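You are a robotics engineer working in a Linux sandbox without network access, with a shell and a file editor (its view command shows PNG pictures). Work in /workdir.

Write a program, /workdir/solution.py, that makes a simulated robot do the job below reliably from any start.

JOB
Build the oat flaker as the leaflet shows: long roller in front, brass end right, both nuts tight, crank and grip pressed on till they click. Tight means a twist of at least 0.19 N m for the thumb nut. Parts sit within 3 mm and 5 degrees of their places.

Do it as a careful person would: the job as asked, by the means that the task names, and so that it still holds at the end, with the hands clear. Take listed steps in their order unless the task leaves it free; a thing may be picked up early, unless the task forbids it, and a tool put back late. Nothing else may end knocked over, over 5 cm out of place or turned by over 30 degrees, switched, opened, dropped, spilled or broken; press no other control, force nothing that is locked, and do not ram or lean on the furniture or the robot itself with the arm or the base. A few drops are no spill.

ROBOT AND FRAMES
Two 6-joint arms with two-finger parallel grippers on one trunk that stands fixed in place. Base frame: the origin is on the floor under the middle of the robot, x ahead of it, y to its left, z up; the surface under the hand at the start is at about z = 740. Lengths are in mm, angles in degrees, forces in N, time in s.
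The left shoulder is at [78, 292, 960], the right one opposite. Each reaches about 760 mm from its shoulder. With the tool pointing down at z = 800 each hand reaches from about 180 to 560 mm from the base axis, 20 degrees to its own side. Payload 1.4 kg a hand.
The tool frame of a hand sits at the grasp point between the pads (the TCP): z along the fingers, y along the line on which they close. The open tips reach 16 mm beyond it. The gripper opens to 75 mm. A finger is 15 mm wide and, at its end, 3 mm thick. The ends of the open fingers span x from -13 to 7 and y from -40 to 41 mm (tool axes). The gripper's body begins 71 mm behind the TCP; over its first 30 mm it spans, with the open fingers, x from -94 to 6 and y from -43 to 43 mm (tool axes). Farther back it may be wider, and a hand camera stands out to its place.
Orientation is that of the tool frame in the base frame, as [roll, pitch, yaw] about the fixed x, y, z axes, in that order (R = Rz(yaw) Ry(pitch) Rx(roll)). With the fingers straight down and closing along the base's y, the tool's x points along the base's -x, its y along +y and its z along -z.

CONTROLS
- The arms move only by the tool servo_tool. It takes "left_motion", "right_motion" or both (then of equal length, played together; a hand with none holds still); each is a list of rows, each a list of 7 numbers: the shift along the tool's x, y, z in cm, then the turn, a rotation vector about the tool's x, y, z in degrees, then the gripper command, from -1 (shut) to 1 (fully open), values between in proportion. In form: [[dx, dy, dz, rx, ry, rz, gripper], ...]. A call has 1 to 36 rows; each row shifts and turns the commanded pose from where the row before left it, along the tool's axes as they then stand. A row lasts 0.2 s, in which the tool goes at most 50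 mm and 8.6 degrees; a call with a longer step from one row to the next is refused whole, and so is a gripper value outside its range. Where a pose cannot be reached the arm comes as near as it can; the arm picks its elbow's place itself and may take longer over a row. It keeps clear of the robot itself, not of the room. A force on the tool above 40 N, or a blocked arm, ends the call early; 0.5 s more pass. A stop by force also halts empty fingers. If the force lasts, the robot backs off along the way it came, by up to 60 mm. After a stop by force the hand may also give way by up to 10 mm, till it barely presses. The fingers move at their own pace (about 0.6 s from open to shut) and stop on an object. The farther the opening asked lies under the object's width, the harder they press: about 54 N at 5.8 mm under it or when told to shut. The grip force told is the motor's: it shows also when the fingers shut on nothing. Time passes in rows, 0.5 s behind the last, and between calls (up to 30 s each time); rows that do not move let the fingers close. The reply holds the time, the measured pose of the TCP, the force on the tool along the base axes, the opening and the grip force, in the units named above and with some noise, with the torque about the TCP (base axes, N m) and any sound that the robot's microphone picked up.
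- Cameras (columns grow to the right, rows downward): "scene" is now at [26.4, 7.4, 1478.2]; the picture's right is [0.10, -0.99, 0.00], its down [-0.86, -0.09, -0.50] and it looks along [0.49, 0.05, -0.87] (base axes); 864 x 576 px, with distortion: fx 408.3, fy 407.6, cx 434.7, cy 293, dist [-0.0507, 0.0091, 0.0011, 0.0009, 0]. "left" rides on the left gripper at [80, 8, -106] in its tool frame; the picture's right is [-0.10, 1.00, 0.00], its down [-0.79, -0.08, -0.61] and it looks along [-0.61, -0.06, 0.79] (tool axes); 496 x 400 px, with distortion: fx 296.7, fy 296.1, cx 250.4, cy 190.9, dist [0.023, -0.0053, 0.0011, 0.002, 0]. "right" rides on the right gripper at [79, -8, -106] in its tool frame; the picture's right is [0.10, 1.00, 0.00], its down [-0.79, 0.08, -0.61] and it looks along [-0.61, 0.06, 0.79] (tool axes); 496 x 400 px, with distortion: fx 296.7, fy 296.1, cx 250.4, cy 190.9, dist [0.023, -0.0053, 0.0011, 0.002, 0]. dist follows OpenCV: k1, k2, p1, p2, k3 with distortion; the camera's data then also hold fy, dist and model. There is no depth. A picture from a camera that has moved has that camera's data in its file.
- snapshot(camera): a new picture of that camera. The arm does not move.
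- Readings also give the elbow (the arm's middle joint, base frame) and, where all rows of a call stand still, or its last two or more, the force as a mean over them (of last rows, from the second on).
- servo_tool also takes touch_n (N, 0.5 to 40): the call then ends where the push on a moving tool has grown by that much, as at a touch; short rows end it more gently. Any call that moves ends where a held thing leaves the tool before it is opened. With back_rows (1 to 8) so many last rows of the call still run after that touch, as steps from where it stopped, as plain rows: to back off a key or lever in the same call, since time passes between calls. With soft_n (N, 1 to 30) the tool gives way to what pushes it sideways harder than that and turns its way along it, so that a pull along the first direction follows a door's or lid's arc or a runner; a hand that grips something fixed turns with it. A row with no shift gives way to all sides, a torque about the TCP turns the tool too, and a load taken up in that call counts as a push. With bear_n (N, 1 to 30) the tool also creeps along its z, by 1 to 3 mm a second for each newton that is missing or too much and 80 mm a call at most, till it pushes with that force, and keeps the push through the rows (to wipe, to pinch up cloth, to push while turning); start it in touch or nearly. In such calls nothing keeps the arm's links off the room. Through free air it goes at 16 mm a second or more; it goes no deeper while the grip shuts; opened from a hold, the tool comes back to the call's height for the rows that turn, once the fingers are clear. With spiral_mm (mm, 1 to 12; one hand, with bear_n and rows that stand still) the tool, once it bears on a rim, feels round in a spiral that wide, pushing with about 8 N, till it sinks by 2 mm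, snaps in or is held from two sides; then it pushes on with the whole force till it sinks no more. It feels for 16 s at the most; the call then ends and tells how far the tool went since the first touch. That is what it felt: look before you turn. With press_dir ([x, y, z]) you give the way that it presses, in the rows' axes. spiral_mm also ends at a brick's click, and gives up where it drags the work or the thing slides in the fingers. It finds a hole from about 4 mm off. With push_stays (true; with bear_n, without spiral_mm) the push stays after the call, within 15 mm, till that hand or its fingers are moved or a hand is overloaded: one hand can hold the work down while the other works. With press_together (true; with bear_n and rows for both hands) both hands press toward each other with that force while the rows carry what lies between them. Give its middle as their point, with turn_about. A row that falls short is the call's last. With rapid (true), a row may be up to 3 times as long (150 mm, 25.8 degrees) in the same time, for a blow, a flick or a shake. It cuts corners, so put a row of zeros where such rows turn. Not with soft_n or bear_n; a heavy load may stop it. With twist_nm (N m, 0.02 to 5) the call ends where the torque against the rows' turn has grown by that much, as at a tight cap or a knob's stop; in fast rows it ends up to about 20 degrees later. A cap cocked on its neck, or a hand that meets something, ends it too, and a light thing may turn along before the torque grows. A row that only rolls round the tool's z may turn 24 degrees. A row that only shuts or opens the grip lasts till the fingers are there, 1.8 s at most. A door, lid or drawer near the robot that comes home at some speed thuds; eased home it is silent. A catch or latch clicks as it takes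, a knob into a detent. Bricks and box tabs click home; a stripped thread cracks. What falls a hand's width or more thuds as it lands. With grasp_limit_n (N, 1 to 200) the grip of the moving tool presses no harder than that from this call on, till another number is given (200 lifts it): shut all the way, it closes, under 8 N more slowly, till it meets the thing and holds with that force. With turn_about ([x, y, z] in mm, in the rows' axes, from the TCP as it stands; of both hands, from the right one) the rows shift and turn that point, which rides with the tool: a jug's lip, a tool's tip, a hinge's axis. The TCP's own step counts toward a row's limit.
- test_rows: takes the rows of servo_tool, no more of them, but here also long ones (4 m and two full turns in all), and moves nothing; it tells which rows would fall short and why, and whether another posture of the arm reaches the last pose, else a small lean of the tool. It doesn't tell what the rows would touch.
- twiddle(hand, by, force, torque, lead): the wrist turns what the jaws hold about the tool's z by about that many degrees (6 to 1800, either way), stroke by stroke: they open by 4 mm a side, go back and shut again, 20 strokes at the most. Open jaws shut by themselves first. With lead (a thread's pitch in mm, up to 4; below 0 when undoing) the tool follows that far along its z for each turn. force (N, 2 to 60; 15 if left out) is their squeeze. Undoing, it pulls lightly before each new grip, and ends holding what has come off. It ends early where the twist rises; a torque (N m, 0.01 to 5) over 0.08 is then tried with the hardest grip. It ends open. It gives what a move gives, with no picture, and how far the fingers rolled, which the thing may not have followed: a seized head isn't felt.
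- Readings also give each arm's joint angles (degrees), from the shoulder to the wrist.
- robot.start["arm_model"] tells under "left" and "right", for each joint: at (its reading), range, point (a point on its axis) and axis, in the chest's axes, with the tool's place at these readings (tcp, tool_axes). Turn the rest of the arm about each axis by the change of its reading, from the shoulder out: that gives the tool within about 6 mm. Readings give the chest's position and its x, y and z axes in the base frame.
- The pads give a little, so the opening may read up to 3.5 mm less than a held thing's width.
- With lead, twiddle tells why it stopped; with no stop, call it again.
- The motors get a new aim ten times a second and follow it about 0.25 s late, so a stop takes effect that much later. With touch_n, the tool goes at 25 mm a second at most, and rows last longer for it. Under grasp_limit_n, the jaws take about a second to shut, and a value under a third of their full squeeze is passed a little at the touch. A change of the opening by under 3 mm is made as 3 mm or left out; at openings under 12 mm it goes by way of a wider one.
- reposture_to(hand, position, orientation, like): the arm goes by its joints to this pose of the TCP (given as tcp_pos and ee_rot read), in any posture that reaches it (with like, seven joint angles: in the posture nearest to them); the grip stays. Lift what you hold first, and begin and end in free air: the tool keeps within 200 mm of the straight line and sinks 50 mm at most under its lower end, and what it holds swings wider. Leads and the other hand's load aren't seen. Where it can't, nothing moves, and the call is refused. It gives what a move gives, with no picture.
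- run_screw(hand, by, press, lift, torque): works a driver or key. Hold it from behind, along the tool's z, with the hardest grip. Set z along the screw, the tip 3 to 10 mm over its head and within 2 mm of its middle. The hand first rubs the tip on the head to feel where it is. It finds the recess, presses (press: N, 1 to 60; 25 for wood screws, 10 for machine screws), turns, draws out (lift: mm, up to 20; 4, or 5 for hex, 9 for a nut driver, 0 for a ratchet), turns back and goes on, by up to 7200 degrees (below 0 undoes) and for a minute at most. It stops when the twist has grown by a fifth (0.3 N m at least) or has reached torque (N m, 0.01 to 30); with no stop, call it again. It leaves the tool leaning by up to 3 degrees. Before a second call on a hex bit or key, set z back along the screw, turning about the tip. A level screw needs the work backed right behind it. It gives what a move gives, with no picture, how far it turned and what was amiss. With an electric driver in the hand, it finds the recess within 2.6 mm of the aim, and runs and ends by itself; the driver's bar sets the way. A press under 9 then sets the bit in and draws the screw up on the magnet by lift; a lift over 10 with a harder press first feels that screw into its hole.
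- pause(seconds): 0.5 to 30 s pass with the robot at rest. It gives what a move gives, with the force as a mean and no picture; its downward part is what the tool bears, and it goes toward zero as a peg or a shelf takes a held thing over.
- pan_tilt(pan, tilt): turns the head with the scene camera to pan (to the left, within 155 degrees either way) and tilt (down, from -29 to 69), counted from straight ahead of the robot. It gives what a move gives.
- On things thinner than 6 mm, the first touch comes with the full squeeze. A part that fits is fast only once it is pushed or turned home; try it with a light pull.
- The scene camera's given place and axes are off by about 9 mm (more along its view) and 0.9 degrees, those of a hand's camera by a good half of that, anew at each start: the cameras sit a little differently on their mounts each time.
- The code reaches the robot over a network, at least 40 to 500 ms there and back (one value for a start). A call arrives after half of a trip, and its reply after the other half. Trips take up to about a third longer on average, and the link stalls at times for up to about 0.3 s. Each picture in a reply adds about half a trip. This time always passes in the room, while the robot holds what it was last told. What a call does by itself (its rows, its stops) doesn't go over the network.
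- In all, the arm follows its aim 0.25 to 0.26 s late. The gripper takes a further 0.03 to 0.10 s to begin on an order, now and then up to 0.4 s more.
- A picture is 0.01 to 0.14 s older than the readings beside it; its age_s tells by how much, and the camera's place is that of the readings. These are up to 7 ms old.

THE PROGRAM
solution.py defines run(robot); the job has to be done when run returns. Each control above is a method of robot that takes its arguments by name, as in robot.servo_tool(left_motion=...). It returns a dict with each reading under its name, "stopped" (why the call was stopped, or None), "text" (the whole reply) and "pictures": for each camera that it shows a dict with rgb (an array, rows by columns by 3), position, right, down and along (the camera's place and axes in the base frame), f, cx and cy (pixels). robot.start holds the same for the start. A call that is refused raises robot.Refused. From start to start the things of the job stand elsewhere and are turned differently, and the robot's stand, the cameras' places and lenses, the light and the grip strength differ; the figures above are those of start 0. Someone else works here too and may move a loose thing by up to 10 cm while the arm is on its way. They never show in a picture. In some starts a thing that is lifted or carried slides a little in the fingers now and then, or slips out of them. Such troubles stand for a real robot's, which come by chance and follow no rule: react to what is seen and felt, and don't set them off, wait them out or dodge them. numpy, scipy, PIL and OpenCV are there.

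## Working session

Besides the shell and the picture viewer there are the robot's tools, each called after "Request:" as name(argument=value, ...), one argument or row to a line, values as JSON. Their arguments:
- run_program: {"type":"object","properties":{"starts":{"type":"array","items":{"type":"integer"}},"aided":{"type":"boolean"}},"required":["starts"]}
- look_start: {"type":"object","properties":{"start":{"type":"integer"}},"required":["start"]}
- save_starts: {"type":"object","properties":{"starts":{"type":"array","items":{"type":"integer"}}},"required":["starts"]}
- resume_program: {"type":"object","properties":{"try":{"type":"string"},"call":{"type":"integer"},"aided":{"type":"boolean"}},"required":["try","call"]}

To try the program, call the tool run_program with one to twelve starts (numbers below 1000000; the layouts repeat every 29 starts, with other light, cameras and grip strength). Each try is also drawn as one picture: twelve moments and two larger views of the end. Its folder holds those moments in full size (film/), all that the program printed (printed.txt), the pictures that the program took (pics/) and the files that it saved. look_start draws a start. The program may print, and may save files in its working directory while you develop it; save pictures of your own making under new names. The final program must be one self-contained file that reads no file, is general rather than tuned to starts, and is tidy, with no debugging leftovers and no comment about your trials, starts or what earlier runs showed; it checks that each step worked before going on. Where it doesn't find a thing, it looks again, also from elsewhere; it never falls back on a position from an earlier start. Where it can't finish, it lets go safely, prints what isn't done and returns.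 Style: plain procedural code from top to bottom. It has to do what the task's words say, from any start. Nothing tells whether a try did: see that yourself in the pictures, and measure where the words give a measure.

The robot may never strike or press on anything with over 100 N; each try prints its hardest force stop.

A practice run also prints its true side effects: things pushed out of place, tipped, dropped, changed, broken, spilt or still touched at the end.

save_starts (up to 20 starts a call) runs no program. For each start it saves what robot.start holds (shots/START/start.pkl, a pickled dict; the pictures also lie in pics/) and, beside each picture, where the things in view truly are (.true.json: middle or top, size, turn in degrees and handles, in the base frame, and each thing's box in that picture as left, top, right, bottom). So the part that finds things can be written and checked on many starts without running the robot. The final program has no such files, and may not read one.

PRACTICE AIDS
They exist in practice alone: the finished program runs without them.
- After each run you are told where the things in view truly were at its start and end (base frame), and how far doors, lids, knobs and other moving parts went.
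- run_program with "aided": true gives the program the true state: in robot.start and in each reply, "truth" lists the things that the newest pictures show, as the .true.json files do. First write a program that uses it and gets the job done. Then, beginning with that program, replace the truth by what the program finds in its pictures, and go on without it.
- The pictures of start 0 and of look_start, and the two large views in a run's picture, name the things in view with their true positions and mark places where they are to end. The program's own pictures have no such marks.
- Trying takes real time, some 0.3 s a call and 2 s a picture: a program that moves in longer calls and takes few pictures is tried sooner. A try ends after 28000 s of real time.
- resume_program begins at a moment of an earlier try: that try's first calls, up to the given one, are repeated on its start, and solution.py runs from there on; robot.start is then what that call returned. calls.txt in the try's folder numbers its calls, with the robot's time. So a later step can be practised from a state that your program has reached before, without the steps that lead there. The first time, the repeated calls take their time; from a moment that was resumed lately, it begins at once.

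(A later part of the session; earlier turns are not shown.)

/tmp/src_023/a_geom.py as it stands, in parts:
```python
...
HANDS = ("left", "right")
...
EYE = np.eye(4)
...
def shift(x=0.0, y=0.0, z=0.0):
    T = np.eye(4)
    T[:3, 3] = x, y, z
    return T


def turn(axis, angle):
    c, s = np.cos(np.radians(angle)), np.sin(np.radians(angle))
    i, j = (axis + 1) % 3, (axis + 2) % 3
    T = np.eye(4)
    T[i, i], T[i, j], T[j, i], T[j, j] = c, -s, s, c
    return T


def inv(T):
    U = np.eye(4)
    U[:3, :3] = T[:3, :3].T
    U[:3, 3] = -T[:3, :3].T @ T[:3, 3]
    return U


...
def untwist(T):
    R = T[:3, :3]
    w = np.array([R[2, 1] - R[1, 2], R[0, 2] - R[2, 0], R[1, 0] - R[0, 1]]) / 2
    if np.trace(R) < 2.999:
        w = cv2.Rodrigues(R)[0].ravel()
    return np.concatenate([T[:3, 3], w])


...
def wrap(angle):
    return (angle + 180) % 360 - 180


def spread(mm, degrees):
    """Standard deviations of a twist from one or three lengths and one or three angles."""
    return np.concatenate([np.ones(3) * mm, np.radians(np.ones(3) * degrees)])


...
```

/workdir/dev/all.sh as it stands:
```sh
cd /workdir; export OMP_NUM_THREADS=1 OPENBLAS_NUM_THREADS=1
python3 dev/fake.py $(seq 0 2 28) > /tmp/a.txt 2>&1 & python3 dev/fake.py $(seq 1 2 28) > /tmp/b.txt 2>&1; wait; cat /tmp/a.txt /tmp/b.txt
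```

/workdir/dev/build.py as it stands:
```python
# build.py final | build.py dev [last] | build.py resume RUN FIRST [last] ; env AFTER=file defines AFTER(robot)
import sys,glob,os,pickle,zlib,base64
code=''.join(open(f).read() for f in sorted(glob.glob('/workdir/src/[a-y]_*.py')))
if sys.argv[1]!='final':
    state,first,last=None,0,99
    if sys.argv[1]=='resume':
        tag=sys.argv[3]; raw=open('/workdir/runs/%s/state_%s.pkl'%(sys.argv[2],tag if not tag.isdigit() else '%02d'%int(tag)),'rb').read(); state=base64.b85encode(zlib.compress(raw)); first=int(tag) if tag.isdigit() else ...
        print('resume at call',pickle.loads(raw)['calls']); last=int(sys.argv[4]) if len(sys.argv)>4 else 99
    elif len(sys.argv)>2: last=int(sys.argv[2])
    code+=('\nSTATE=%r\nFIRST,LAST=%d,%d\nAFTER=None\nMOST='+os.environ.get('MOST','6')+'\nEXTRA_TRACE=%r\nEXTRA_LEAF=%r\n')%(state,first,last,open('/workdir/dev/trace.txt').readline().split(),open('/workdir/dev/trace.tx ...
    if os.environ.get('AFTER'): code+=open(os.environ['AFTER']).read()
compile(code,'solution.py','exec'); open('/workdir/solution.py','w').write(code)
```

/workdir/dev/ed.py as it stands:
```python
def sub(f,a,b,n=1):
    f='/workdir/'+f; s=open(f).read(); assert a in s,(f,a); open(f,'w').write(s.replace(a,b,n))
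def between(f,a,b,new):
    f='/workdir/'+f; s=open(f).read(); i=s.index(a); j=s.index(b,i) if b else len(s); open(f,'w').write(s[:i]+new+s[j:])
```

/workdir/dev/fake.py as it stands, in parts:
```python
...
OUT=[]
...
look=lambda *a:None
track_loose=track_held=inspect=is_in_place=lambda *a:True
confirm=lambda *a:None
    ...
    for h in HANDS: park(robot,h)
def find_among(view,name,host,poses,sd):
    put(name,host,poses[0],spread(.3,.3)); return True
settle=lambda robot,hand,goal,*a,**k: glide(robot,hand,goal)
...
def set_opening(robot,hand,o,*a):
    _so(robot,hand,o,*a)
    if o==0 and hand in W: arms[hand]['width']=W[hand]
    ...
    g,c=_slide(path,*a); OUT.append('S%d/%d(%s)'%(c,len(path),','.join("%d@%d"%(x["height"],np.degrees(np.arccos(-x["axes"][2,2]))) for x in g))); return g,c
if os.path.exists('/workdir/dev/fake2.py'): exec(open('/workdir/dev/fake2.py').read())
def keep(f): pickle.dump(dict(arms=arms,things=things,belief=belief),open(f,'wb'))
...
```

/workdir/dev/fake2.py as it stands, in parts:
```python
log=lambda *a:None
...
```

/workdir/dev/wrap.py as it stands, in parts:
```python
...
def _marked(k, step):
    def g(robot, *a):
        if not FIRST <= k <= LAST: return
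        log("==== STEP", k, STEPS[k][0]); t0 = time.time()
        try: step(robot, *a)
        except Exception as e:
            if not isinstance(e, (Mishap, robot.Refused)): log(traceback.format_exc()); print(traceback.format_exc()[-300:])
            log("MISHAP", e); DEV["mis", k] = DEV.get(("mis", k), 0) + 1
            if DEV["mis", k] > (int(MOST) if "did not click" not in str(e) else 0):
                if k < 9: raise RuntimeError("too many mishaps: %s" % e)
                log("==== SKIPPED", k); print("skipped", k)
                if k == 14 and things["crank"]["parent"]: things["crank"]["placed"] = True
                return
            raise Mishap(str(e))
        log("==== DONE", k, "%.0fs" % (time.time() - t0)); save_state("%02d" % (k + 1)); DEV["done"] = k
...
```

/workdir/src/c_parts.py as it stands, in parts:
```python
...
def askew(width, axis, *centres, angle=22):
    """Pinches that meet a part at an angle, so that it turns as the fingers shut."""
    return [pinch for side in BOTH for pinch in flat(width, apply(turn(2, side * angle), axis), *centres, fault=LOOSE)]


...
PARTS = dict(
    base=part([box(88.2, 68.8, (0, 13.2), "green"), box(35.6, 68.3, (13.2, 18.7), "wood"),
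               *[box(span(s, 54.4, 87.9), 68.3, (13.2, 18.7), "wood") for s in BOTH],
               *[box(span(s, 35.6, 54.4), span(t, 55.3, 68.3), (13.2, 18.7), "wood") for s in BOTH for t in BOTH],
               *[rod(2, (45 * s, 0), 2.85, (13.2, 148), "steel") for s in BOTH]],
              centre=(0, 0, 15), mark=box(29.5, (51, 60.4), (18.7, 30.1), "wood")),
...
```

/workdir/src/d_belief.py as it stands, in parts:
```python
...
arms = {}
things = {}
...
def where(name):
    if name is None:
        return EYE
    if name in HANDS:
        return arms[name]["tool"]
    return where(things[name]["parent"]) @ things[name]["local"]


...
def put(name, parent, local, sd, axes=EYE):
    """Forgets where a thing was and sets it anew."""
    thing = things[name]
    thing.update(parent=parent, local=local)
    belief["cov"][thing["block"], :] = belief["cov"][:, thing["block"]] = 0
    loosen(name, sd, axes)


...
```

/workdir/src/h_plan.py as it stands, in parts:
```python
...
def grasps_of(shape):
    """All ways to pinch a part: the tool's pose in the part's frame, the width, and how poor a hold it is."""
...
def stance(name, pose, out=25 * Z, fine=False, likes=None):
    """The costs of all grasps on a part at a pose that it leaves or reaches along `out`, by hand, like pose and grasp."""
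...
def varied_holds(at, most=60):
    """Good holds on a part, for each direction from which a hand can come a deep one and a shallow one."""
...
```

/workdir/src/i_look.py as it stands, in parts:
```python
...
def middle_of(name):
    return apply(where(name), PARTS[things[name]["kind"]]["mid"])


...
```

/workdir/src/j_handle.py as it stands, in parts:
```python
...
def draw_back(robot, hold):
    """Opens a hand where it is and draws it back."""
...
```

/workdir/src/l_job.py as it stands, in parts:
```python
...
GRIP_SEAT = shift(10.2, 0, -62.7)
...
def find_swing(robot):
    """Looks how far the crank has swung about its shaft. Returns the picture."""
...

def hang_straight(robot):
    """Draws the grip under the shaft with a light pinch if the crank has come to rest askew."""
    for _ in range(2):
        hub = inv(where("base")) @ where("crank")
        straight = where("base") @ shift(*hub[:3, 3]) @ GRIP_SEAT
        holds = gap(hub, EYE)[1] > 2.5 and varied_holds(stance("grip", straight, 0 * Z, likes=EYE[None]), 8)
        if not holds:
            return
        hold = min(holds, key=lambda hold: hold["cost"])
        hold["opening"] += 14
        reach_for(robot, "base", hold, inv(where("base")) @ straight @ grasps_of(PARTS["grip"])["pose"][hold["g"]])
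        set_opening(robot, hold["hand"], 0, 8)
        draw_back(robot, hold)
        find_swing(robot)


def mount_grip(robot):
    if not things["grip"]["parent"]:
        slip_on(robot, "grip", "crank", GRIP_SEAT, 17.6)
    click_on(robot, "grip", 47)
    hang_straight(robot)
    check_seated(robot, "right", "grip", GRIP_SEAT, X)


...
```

```bash
cd /workdir && cat dev/fake2.py; cat > /tmp/e.py <<'EOF'
exec(open('/workdir/dev/ed.py').read())
between('src/l_job.py','def hang_straight(robot):','def mount_grip(robot):','''def hang_straight(robot):
    """Draws the grip under the shaft with a light pinch if the crank has come to rest askew."""
    for _ in range(3):
        swing = np.degrees(untwist(inv(where("base")) @ where("crank"))[3])
        goal = where("crank") @ turn(0, -np.clip(swing, -5, 5)) @ GRIP_SEAT
        holds = abs(swing) > 2.5 and varied_holds(stance("grip", goal, 0 * Z, likes=EYE[None]), 1)
        if not holds:
            return
        reach_for(robot, "base", holds[0], inv(where("base")) @ goal @ grasps_of(PARTS["grip"])["pose"][holds[0]["g"]])
        set_opening(robot, holds[0]["hand"], 0, 8)
        draw_back(robot, holds[0])
        find_swing(robot)


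''')
sub('dev/fake.py','''def find_among(view,name,host,poses,sd):
    put(name,host,poses[0],spread(.3,.3)); return True''','''def find_among(view,name,host,poses,sd,least=0):
    put(name,host,poses[0]@turn(0,4.5 if name=='crank' and 'HS' not in OUT else 0),spread(.3,.3)); return True
_rf=reach_for
def reach_for(robot,name,hold,grasp):
    if name=='base' and things['grip']['parent']: OUT.append('HS'); OUT.append(hold['hand'][0]+str(int(hold['opening'])))
    _rf(robot,name,hold,grasp)''')
sub('dev/fake.py','track_loose=track_held=inspect=is_in_place=lambda *a:True','track_loose=track_held=inspect=is_in_place=lambda *a,**k:True')
sub('dev/wrap.py','''                if k < 9: raise RuntimeError("too many mishaps: %s" % e)
                log("==== SKIPPED", k); print("skipped", k)
                if k == 14 and things["crank"]["parent"]: things["crank"]["placed"] = True
                return
''','''                raise RuntimeError("too many mishaps: %s" % e)
''')
EOF
python3 /tmp/e.py; cat dev/trace.txt; bash dev/all.sh
```

```text
log=lambda *a:None
bearing_on=lambda hand,T,*a:joint_aim(hand,T)
track=lambda *a:True
def examine(robot,name):
    p=middle_of(name); h=nearest_hand(p); park(robot,OTHER[h]); look_at(robot,h,p,150+1.5*PARTS[things[name]['kind']]['radius'],0); things[name]['examined']=True; OUT.append('E')
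after_tight=lambda *a:None
def find_swing(robot):
    look_at(robot, "right", apply(where("base"), (105, -5, 75)), 240, 35); put('crank','long',shift(86),spread(.3,.3))
_rd,_ns,_pc,_pp=run_down,nut_stroke,press_home,press_pose
TW=[0]
def twist_felt(hand): TW[0]+=.2; return TW[0]
def run_down(robot,name,seat):
    W.update(left=24,right=24); TW[0]=0; h=_rd(robot,name,seat); W.clear(); return h
def nut_stroke(name,seat):
    h,g=_ns(name,seat); OUT.append('N%s%d'%(h[0],len(g)*6)); return h,g
def press_pose(hand,name,point,way):
    T=_pp(hand,name,point,way); OUT.append('P%s%d/%.2f'%(hand[0],np.degrees(np.arccos(min(1,T[:3,2]@way))),np.linalg.norm(lead_for(hand,T,point,way)[3:]))); return T
def press_home(robot,*a): _pc(robot,*a); belief['clicked']=True
def note_bench(view=None):
    feet = [P[:2] for shape, T in known_shapes(None) for P in apply(T, shape["points"]) if P[2] < TABLE + 15]
    for side in BOTH: feet.append((480, side * (max(side * y for _, y in feet) + 40)))
    normals = np.array([turn(2, side + slant)[:2, 0] for side in range(0, 360, 90) for slant in (-6, 0, 6)])
    belief["bench"] = np.c_[normals, -(np.array(feet) @ normals.T).max(0)]
spot_on look_at slide_base recover put_away slide_in slide_on line_up slip_on find_swing start_box clear reach_for run_down press_home touch uncover is_in_place examine hand_over haul
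tie_in plan_slide lead find_among meeting
0 30s/7 ~bear0 ~bear0 ~nut 0 S5/5(65@48,65@48) l29 l29 l15 r29 l15 l15 l21 l59 l15 ~keep4 l15 r30 l14 Nl234 l15 Nl222 ~box0 ~grip0 l30 Pl11/0.05 Pr17/0.12 E r45 Pl11/0.05 Pr25/0.27 r29 r45 l0
2 25s/9 ~grip0 ~nut 0 ~nut 0 S7/7(65@48,65@48) l29 l29 l30 r30 l15 l29 l21 l60 l30 l30 r30 r30 Nl222 l29 Nr228 ~box0 ~grip0 r15 Pl11/0.03 Pr15/0.02 E r29 Pl11/0.03 Pr28/0.38 r60 r30 ~box0 r0
4 26s/8 ~grip0 ~nut 0 ~nut 0 S6/6(65@48,65@48) l29 l29 l29 l29 l29 ~bear4 r29 l21 l60 ~keep4 l30 ~keep4 l30 r30 l15 Nl228 l30 Nr222 ~box0 ~grip0 r15 Pl11/0.04 Pr17/0.08 E r29 Pl11/0.04 Pr28/0.34 r30 r30 ~box0 r0
6 30s/9 ~bear0 ~bear0 ~grip0 ~nut 0 S6/6(65@48,65@48) l29 l29 l15 l30 l44 l30 l21 l60 l15 l15 r30 l29 Nl228 l15 Nl222 ~box0 ~grip0 r0 Pl11/0.05 Pr17/0.11 E r44 Pl11/0.05 Pr25/0.34 r45 r30 ~box0 r29
8 37s/15 ~bear0 ~grip0 ~nut 0 ~nut 0 S14/21(65@48,85@62) S8/8(65@48,85@62) l29 l29 l15 r15 l0 l15 l21 l59 l15 ~keep4 l30 r30 l15 Nl234 r14 Nl210 ~lid0 ~grip0 r15 Pl11/0.04 Pr17/0.09 E r29 Pl11/0.04 Pr28/0.31 r29 r30 r0
10 29s/10 ~bear0 ~box0 ~grip0 ~nut 0 ~nut 0 S9/9(65@48,65@48) l29 l29 l15 l29 l15 l29 l21 l46 ~keep4 l15 ~keep4 l30 r30 l15 Nl234 l14 Nl210 ~box0 ~lid0 r30 Pl11/0.04 Pr17/0.09 E l45 Pl11/0.04 Pr28/0.38 r29 l30 r0
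12 34s/14 ~bear0 ~bear0 ~bear0 ~grip0 ~nut 0 ~nut 0 S7/7(65@48,65@48) l29 l29 l14 r29 l15 l30 l21 l60 l30 ~keep4 l15 r29 l14 Nl228 r14 Nl222 ~box0 ~grip0 ~cran0 r15 Pl11/0.04 Pr17/0.10 E r45 Pl11/0.04 Pr28/0.31 ~hopp4 r59 r30 r0
14 28s/9 ~bear0 ~bear0 ~cran0 ~grip0 S6/6(65@48,65@48) l29 l29 l0 r29 l15 l30 l21 l60 l15 ~keep4 l30 r29 l15 Nl228 l14 Nl222 ~box0 ~grip0 l30 Pl11/0.04 Pr17/0.10 E r45 Pl11/0.04 Pr28/0.31 r44 r30 r0
16 28s/8 ~bear0 ~bear0 ~bear0 ~grip0 S8/8(65@48,65@48) l29 l29 l15 r30 l15 l15 l21 l59 ~keep0 l15 ~keep4 l30 r29 l15 Nl234 r29 Nl210 ~box0 r15 Pl11/0.04 Pr17/0.09 E r45 Pl11/0.04 Pr28/0.31 r45 r30 ~box0 r29
18 36s/11 ~bear0 ~bear0 ~bear0 ~grip0 ~nut 0 ~nut 0 S8/8(65@48,65@48) l29 l29 l0 l30 l15 r30 l21 l60 l15 ~keep4 l30 E ~box0 ~lid0 r45 l14 Nl234 r29 Nl222 ~grip0 ~cran0 r15 Pl11/0.05 Pr17/0.12 E r45 Pl11/0.05 Pr25/0.27 r59 r45 r0
20 27s/9 ~bear0 ~box0 ~grip0 ~nut 0 ~nut 0 S6/6(65@48,65@48) l29 l29 l15 r29 l0 l29 l21 l60 l30 ~keep4 l30 r30 l15 Nl234 r14 Nl210 ~box0 ~lid0 r15 Pl11/0.04 Pr17/0.09 E l45 Pl11/0.04 Pr28/0.31 r29 r29 ~box0 r29
22 25s/6 ~bear0 ~grip0 ~nut 0 S8/8(65@48,65@48) l29 l29 l14 r29 l15 l15 l21 l60 l30 l30 r29 l14 Nl228 r29 Nl222 ~box0 ~cran0 r15 Pl11/0.05 Pr17/0.12 E r33 Pl11/0.05 Pr28/0.31 r59 r30 ~box0 r29
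24 26s/7 ~bear0 ~grip0 ~nut 0 S4/4(65@48,65@48) l29 l29 l14 r14 l15 l14 l21 l60 l15 l30 r29 l14 Nl228 l15 Nl222 ~box0 r14 Pl11/0.05 Pr17/0.12 E r29 Pl11/0.05 Pr28/0.31 r29 r30 r29
26 25s/8 ~bear0 ~grip0 ~nut 0 ~nut 0 S6/6(65@48,65@48) l29 l29 l29 r15 l29 r15 l21 l60 l45 l30 r30 l15 Nl228 r14 Nr222 ~box0 r15 Pl11/0.04 Pr17/0.08 E ~grip0 l45 Pl11/0.04 Pr28/0.33 r29 r30 r29
28 24s/7 ~grip0 ~nut 0 ~nut 0 S7/7(65@48,65@48) l29 l29 l15 l44 l15 l30 l21 l60 l30 ~keep4 l30 r29 l14 Nl234 r14 Nl222 ~box0 ~lid0 r15 Pl11/0.04 Pr17/0.10 E l45 Pl11/0.04 Pr28/0.31 r44 r30 ~box0 r29
1 32s/9 ~bear0 ~bear0 ~grip0 ~nut 0 S7/7(65@48,65@48) l29 l29 l15 l29 l15 r29 l21 l60 l45 l45 r30 l14 Nl234 r29 Nl210 ~box0 ~lid0 r29 Pl11/0.04 Pr17/0.09 E ~grip0 r44 Pl11/0.04 Pr28/0.31 r30 r29 r0
3 29s/13 ~bear0 ~bear0 ~grip0 ~nut 0 ~nut 0 S15/15(85@62,65@48) l29 l29 l29 r15 l30 l15 l21 l59 l15 l30 r30 r29 Nl228 l29 Nr222 ~box0 r15 Pl11/0.04 Pr17/0.08 E r45 Pl11/0.04 Pr28/0.34 r30 r29 ~box0 r0
5 33s/17 ~bear0 ~bear0 ~grip0 ~nut 0 ~nut 0 S10/18(65@48,105@50) S9/9(65@48,85@62) l29 l29 r30 r29 l15 l30 l21 l60 l15 ~keep4 l30 r30 l15 Nl228 l30 Nr222 ~box0 r0 Pl11/0.04 Pr17/0.08 E r29 Pl11/0.04 Pr28/0.33 r30 r29 ~box0 r29
7 32s/14 ~bear0 ~bear0 ~grip0 ~nut 0 S10/19(65@48,105@50) S10/10(85@62,85@62) l29 l29 l0 l29 l29 r30 l21 l60 l45 ~keep4 l30 r30 r29 Nl234 l29 Nl210 ~box0 r15 Pl11/0.04 Pr17/0.09 E r44 Pl11/0.04 Pr28/0.31 ~hopp4 l30 r29 ~box0 r29
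9 32s/10 ~bear0 ~deck0 ~grip0 ~nut 0 ~nut 0 S6/6(65@48,65@48) l29 l29 l15 r30 l29 r15 l21 l60 l45 ~keep4 l30 r30 l15 Nl222 r15 Nr222 ~box0 r15 Pl11/0.03 Pr17/0.08 E ~grip0 r44 Pl11/0.03 Pr28/0.35 r44 r30 ~box0 r0
11 26s/8 S3/3(65@48,65@48) l29 l29 l14 l29 l14 l14 l21 l60 l15 l30 r29 l15 Nl234 l29 Nl222 ~box0 ~cran0 r15 Pl11/0.04 Pr17/0.10 E ~grip0 l45 Pl11/0.04 Pr28/0.31 r30 r29 ~box0 l0
13 22s/9 ~bear0 ~bear0 ~cran0 ~nut 0 ~nut 0 S8/8(65@48,65@48) l29 l29 l29 l30 l15 l15 l21 l59 l30 l45 r29 l14 Nl234 r15 Nl222 ~box0 ~grip0 r15 Pl11/0.04 Pr17/0.10 E r29 Pl11/0.04 Pr28/0.31 r44 r29 r0
15 26s/9 ~bear0 ~grip0 ~nut 0 ~nut 0 S7/7(105@50,65@48) l29 l29 l15 r29 l15 l44 l21 l60 l30 l45 ~deck4 l15 l14 Nl234 r29 Nl222 ~box0 r15 Pl11/0.05 Pr17/0.12 E r45 Pl11/0.05 Pr25/0.27 r29 r45 l14
17 26s/13 ~bear0 ~grip0 ~nut 0 ~nut 0 S4/17(65@48) S8/14(105@25,85@62) S7/7(85@62,65@48) l29 l29 l29 l30 l15 l15 l21 l60 l45 ~keep4 l30 r30 r29 Nl228 l14 Nr210 ~box0 r0 Pl11/0.04 Pr17/0.09 E r33 Pl11/0.04 Pr28/0.32 r59 r29 r0
19 31s/7 ~bear4 ~nut 0 ~nut 0 S5/5(65@48,65@48) l29 l29 l15 l14 l15 r29 l21 l59 l45 l45 r29 l14 Nl234 r29 Nl222 ~box0 ~cran0 r15 Pl11/0.05 Pr17/0.12 E ~grip0 l45 Pl11/0.05 Pr25/0.27 r29 r44 l0
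21 24s/7 ~bear0 ~grip0 ~nut 0 S7/7(65@48,65@48) l29 l29 l14 r29 l30 l0 l21 l45 l30 l30 r30 l14 Nl234 l14 Nl210 ~box0 r15 Pl11/0.04 Pr17/0.09 E l45 Pl11/0.04 Pr28/0.31 r29 r30 ~box0 l0
23 23s/10 ~bear0 ~bear0 ~grip0 ~nut 0 S8/8(65@48,65@48) l29 l29 l29 l30 l30 l15 l21 l60 l15 l30 r29 r29 Nl234 r14 Nl210 ~box0 ~cran0 r15 Pl11/0.04 Pr17/0.09 E r45 Pl11/0.04 Pr28/0.31 r60 r30 r29
25 27s/7 ~bear0 ~nut 0 ~nut 0 S7/7(65@48,105@50) l29 l29 l14 r29 l15 l0 l21 l60 l15 l30 r30 l14 Nl228 l15 Nl222 ~box0 ~grip0 l29 Pl11/0.05 Pr17/0.12 E r52 Pl11/0.05 Pr28/0.31 r29 r29 ~box0 r29
27 30s/8 ~bear0 ~deck0 ~grip0 S6/6(65@48,65@48) l29 l29 l15 r14 l15 ~bear4 l15 l21 l60 l15 l30 l30 l15 Nl234 r15 Nl210 ~box0 ~lid0 ~cran0 r61 Pl11/0.04 Pr17/0.09 E r45 Pl11/0.04 Pr28/0.31 r30 r29 l14
```

```bash
cd /workdir && export OMP_NUM_THREADS=1 OPENBLAS_NUM_THREADS=1 && grep -n "def hang_straight" -A14 src/l_job.py && python3 - <<'EOF'
exec(open('/workdir/dev/ed.py').read())
sub('dev/fake2.py',"put('crank','long',shift(86),spread(.3,.3))","put('crank','long',shift(86)@turn(0,0 if 'HS' in OUT else SW[0]),spread(.3,.3))")
open('/workdir/dev/fake2.py','a').write('''SW=[float(os.environ.get('SW',4.5))]
_so2=slip_on
def slip_on(robot,name,*a,**k):
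    _so2(robot,name,*a,**k)
    if name=='crank':
        h=[x for x in HANDS if arms[x].get('hold') and arms[x]['exit'] is not None and np.linalg.norm(where(x)[:3,3]-middle_of('crank'))<150][0]; g=arms[h]['hold']['g']; G=grasps_of(PARTS['crank'])
        OUT.append('C(a%d w%.0f at%s)'%(np.degrees(untwist(things['crank']['local'])[3]),G['width'][g],G['pose'][g][:3,3].round()))
''')
EOF
(F=14 N=16 python3 dev/fake.py $(seq 0 2 28) > /tmp/a.txt 2>&1 & SW=-4.5 F=14 N=16 python3 dev/fake.py $(seq 1 2 28) > /tmp/b.txt 2>&1; wait; cat /tmp/a.txt /tmp/b.txt | sed 's/P[lr][0-9]*\/[0-9.]* //g')
```

```text
201:def hang_straight(robot):
202-    """Draws the grip under the shaft with a light pinch if the crank has come to rest askew."""
203-    for _ in range(3):
204-        swing = np.degrees(untwist(inv(where("base")) @ where("crank"))[3])
205-        goal = where("crank") @ turn(0, -np.clip(swing, -5, 5)) @ GRIP_SEAT
206-        holds = abs(swing) > 2.5 and varied_holds(stance("grip", goal, 0 * Z, likes=EYE[None]), 1)
207-        if not holds:
208-            return
209-        reach_for(robot, "base", holds[0], inv(where("base")) @ goal @ grasps_of(PARTS["grip"])["pose"][holds[0]["g"]])
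210-        set_opening(robot, holds[0]["hand"], 0, 8)
211-        draw_back(robot, holds[0])
212-        find_swing(robot)
213-
214-
215-def mount_grip(robot):
0 10s/7 ~box0 ~grip0 l30 C(a90 w10 at[  5.  12. -18.]) E r45 HS r37
2 8s/5 ~box0 ~grip0 r15 C(a90 w10 at[  5.  13. -21.]) E r30 HS r37
4 7s/4 ~box0 ~grip0 r15 C(a90 w10 at[  5.  13. -21.]) E r30 HS r37
6 9s/6 ~box0 ~grip0 r0 C(a90 w10 at[  5.  13. -21.]) E r45 HS r37
8 8s/5 ~lid0 ~grip0 r15 C(a90 w10 at[  5.  13. -21.]) E r30 HS r37
10 7s/5 ~box0 ~lid0 r30 C(a75 w10 at[  5.  13. -18.]) E l49 HS r37
12 10s/7 ~box0 ~grip0 ~cran0 r15 C(a90 w10 at[  5.  13. -21.]) E r45 HS r37
14 8s/6 ~box0 ~grip0 l30 C(a90 w10 at[  5.  12. -18.]) E r45 HS r37
16 6s/3 ~box0 r15 C(a90 w10 at[  5.  13. -21.]) E r45 HS r37
18 7s/5 ~grip0 ~cran0 r15 C(a90 w10 at[  5.  13. -21.]) E r45 HS r37
20 6s/3 ~box0 ~lid0 r15 C(a90 w10 at[  5.  13. -21.]) E l49 HS r37
22 7s/4 ~box0 ~cran0 r15 C(a90 w10 at[  5.  13. -21.]) E r38 HS r37
24 5s/3 ~box0 r14 C(a90 w10 at[  5.  12. -17.]) E r30 HS r37
26 8s/5 ~box0 r15 C(a90 w10 at[  5.  13. -21.]) E ~grip0 l49 HS r37
28 6s/3 ~box0 ~lid0 r15 C(a90 w10 at[  5.  13. -21.]) E l49 HS r37
1 13s/9 ~box0 ~lid0 r29 C(a90 w10 at[  5.  12. -18.]) E ~grip0 r45 HS r37
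3 5s/3 ~box0 r15 C(a90 w10 at[  5.  13. -21.]) E r45 HS r37
5 6s/3 ~box0 r0 C(a90 w10 at[  5.  13. -40.]) E r48 HS r37
7 6s/3 ~box0 r15 C(a90 w10 at[  5.  13. -21.]) E r45 HS r37
9 11s/8 ~box0 r15 C(a90 w10 at[  5.  13. -21.]) E ~grip0 r45 HS r37
11 14s/9 ~box0 ~cran0 r15 C(a90 w10 at[  5.  13. -21.]) E ~grip0 l40 HS r37
13 8s/4 ~box0 ~grip0 r15 C(a90 w10 at[  5.  13. -21.]) E r30 HS r37
15 6s/3 ~box0 r15 C(a90 w10 at[  5.  13. -21.]) E r45 HS r37
17 6s/3 ~box0 r0 C(a90 w10 at[  5.  13. -24.]) E r24 HS r37
19 10s/6 ~box0 ~cran0 r15 C(a90 w10 at[  5.  13. -21.]) E ~grip0 l40 HS r37
21 6s/3 ~box0 r15 C(a90 w10 at[  5.  13. -21.]) E l40 HS r37
23 7s/5 ~box0 ~cran0 r15 C(a90 w10 at[  5.  13. -21.]) E r45 HS r37
25 8s/6 ~box0 ~grip0 l29 C(a90 w10 at[  5.  12. -18.]) E r50 HS r37
27 7s/5 ~box0 ~lid0 ~cran0 r61 C(a15 w22 at[19.  0.  7.]) E r45 HS r37
```

```bash
cd /workdir && MOST=7 python3 dev/build.py dev && rm -rf /tmp/src_024 && cp -r src /tmp/src_024 && python3 -c "
import importlib.util,time
t=time.time();s=importlib.util.spec_from_file_location('s','/workdir/solution.py');m=importlib.util.module_from_spec(s);s.loader.exec_module(m);print('ok',time.time()-t)"
```

```text
ok 1.5172655582427979
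```

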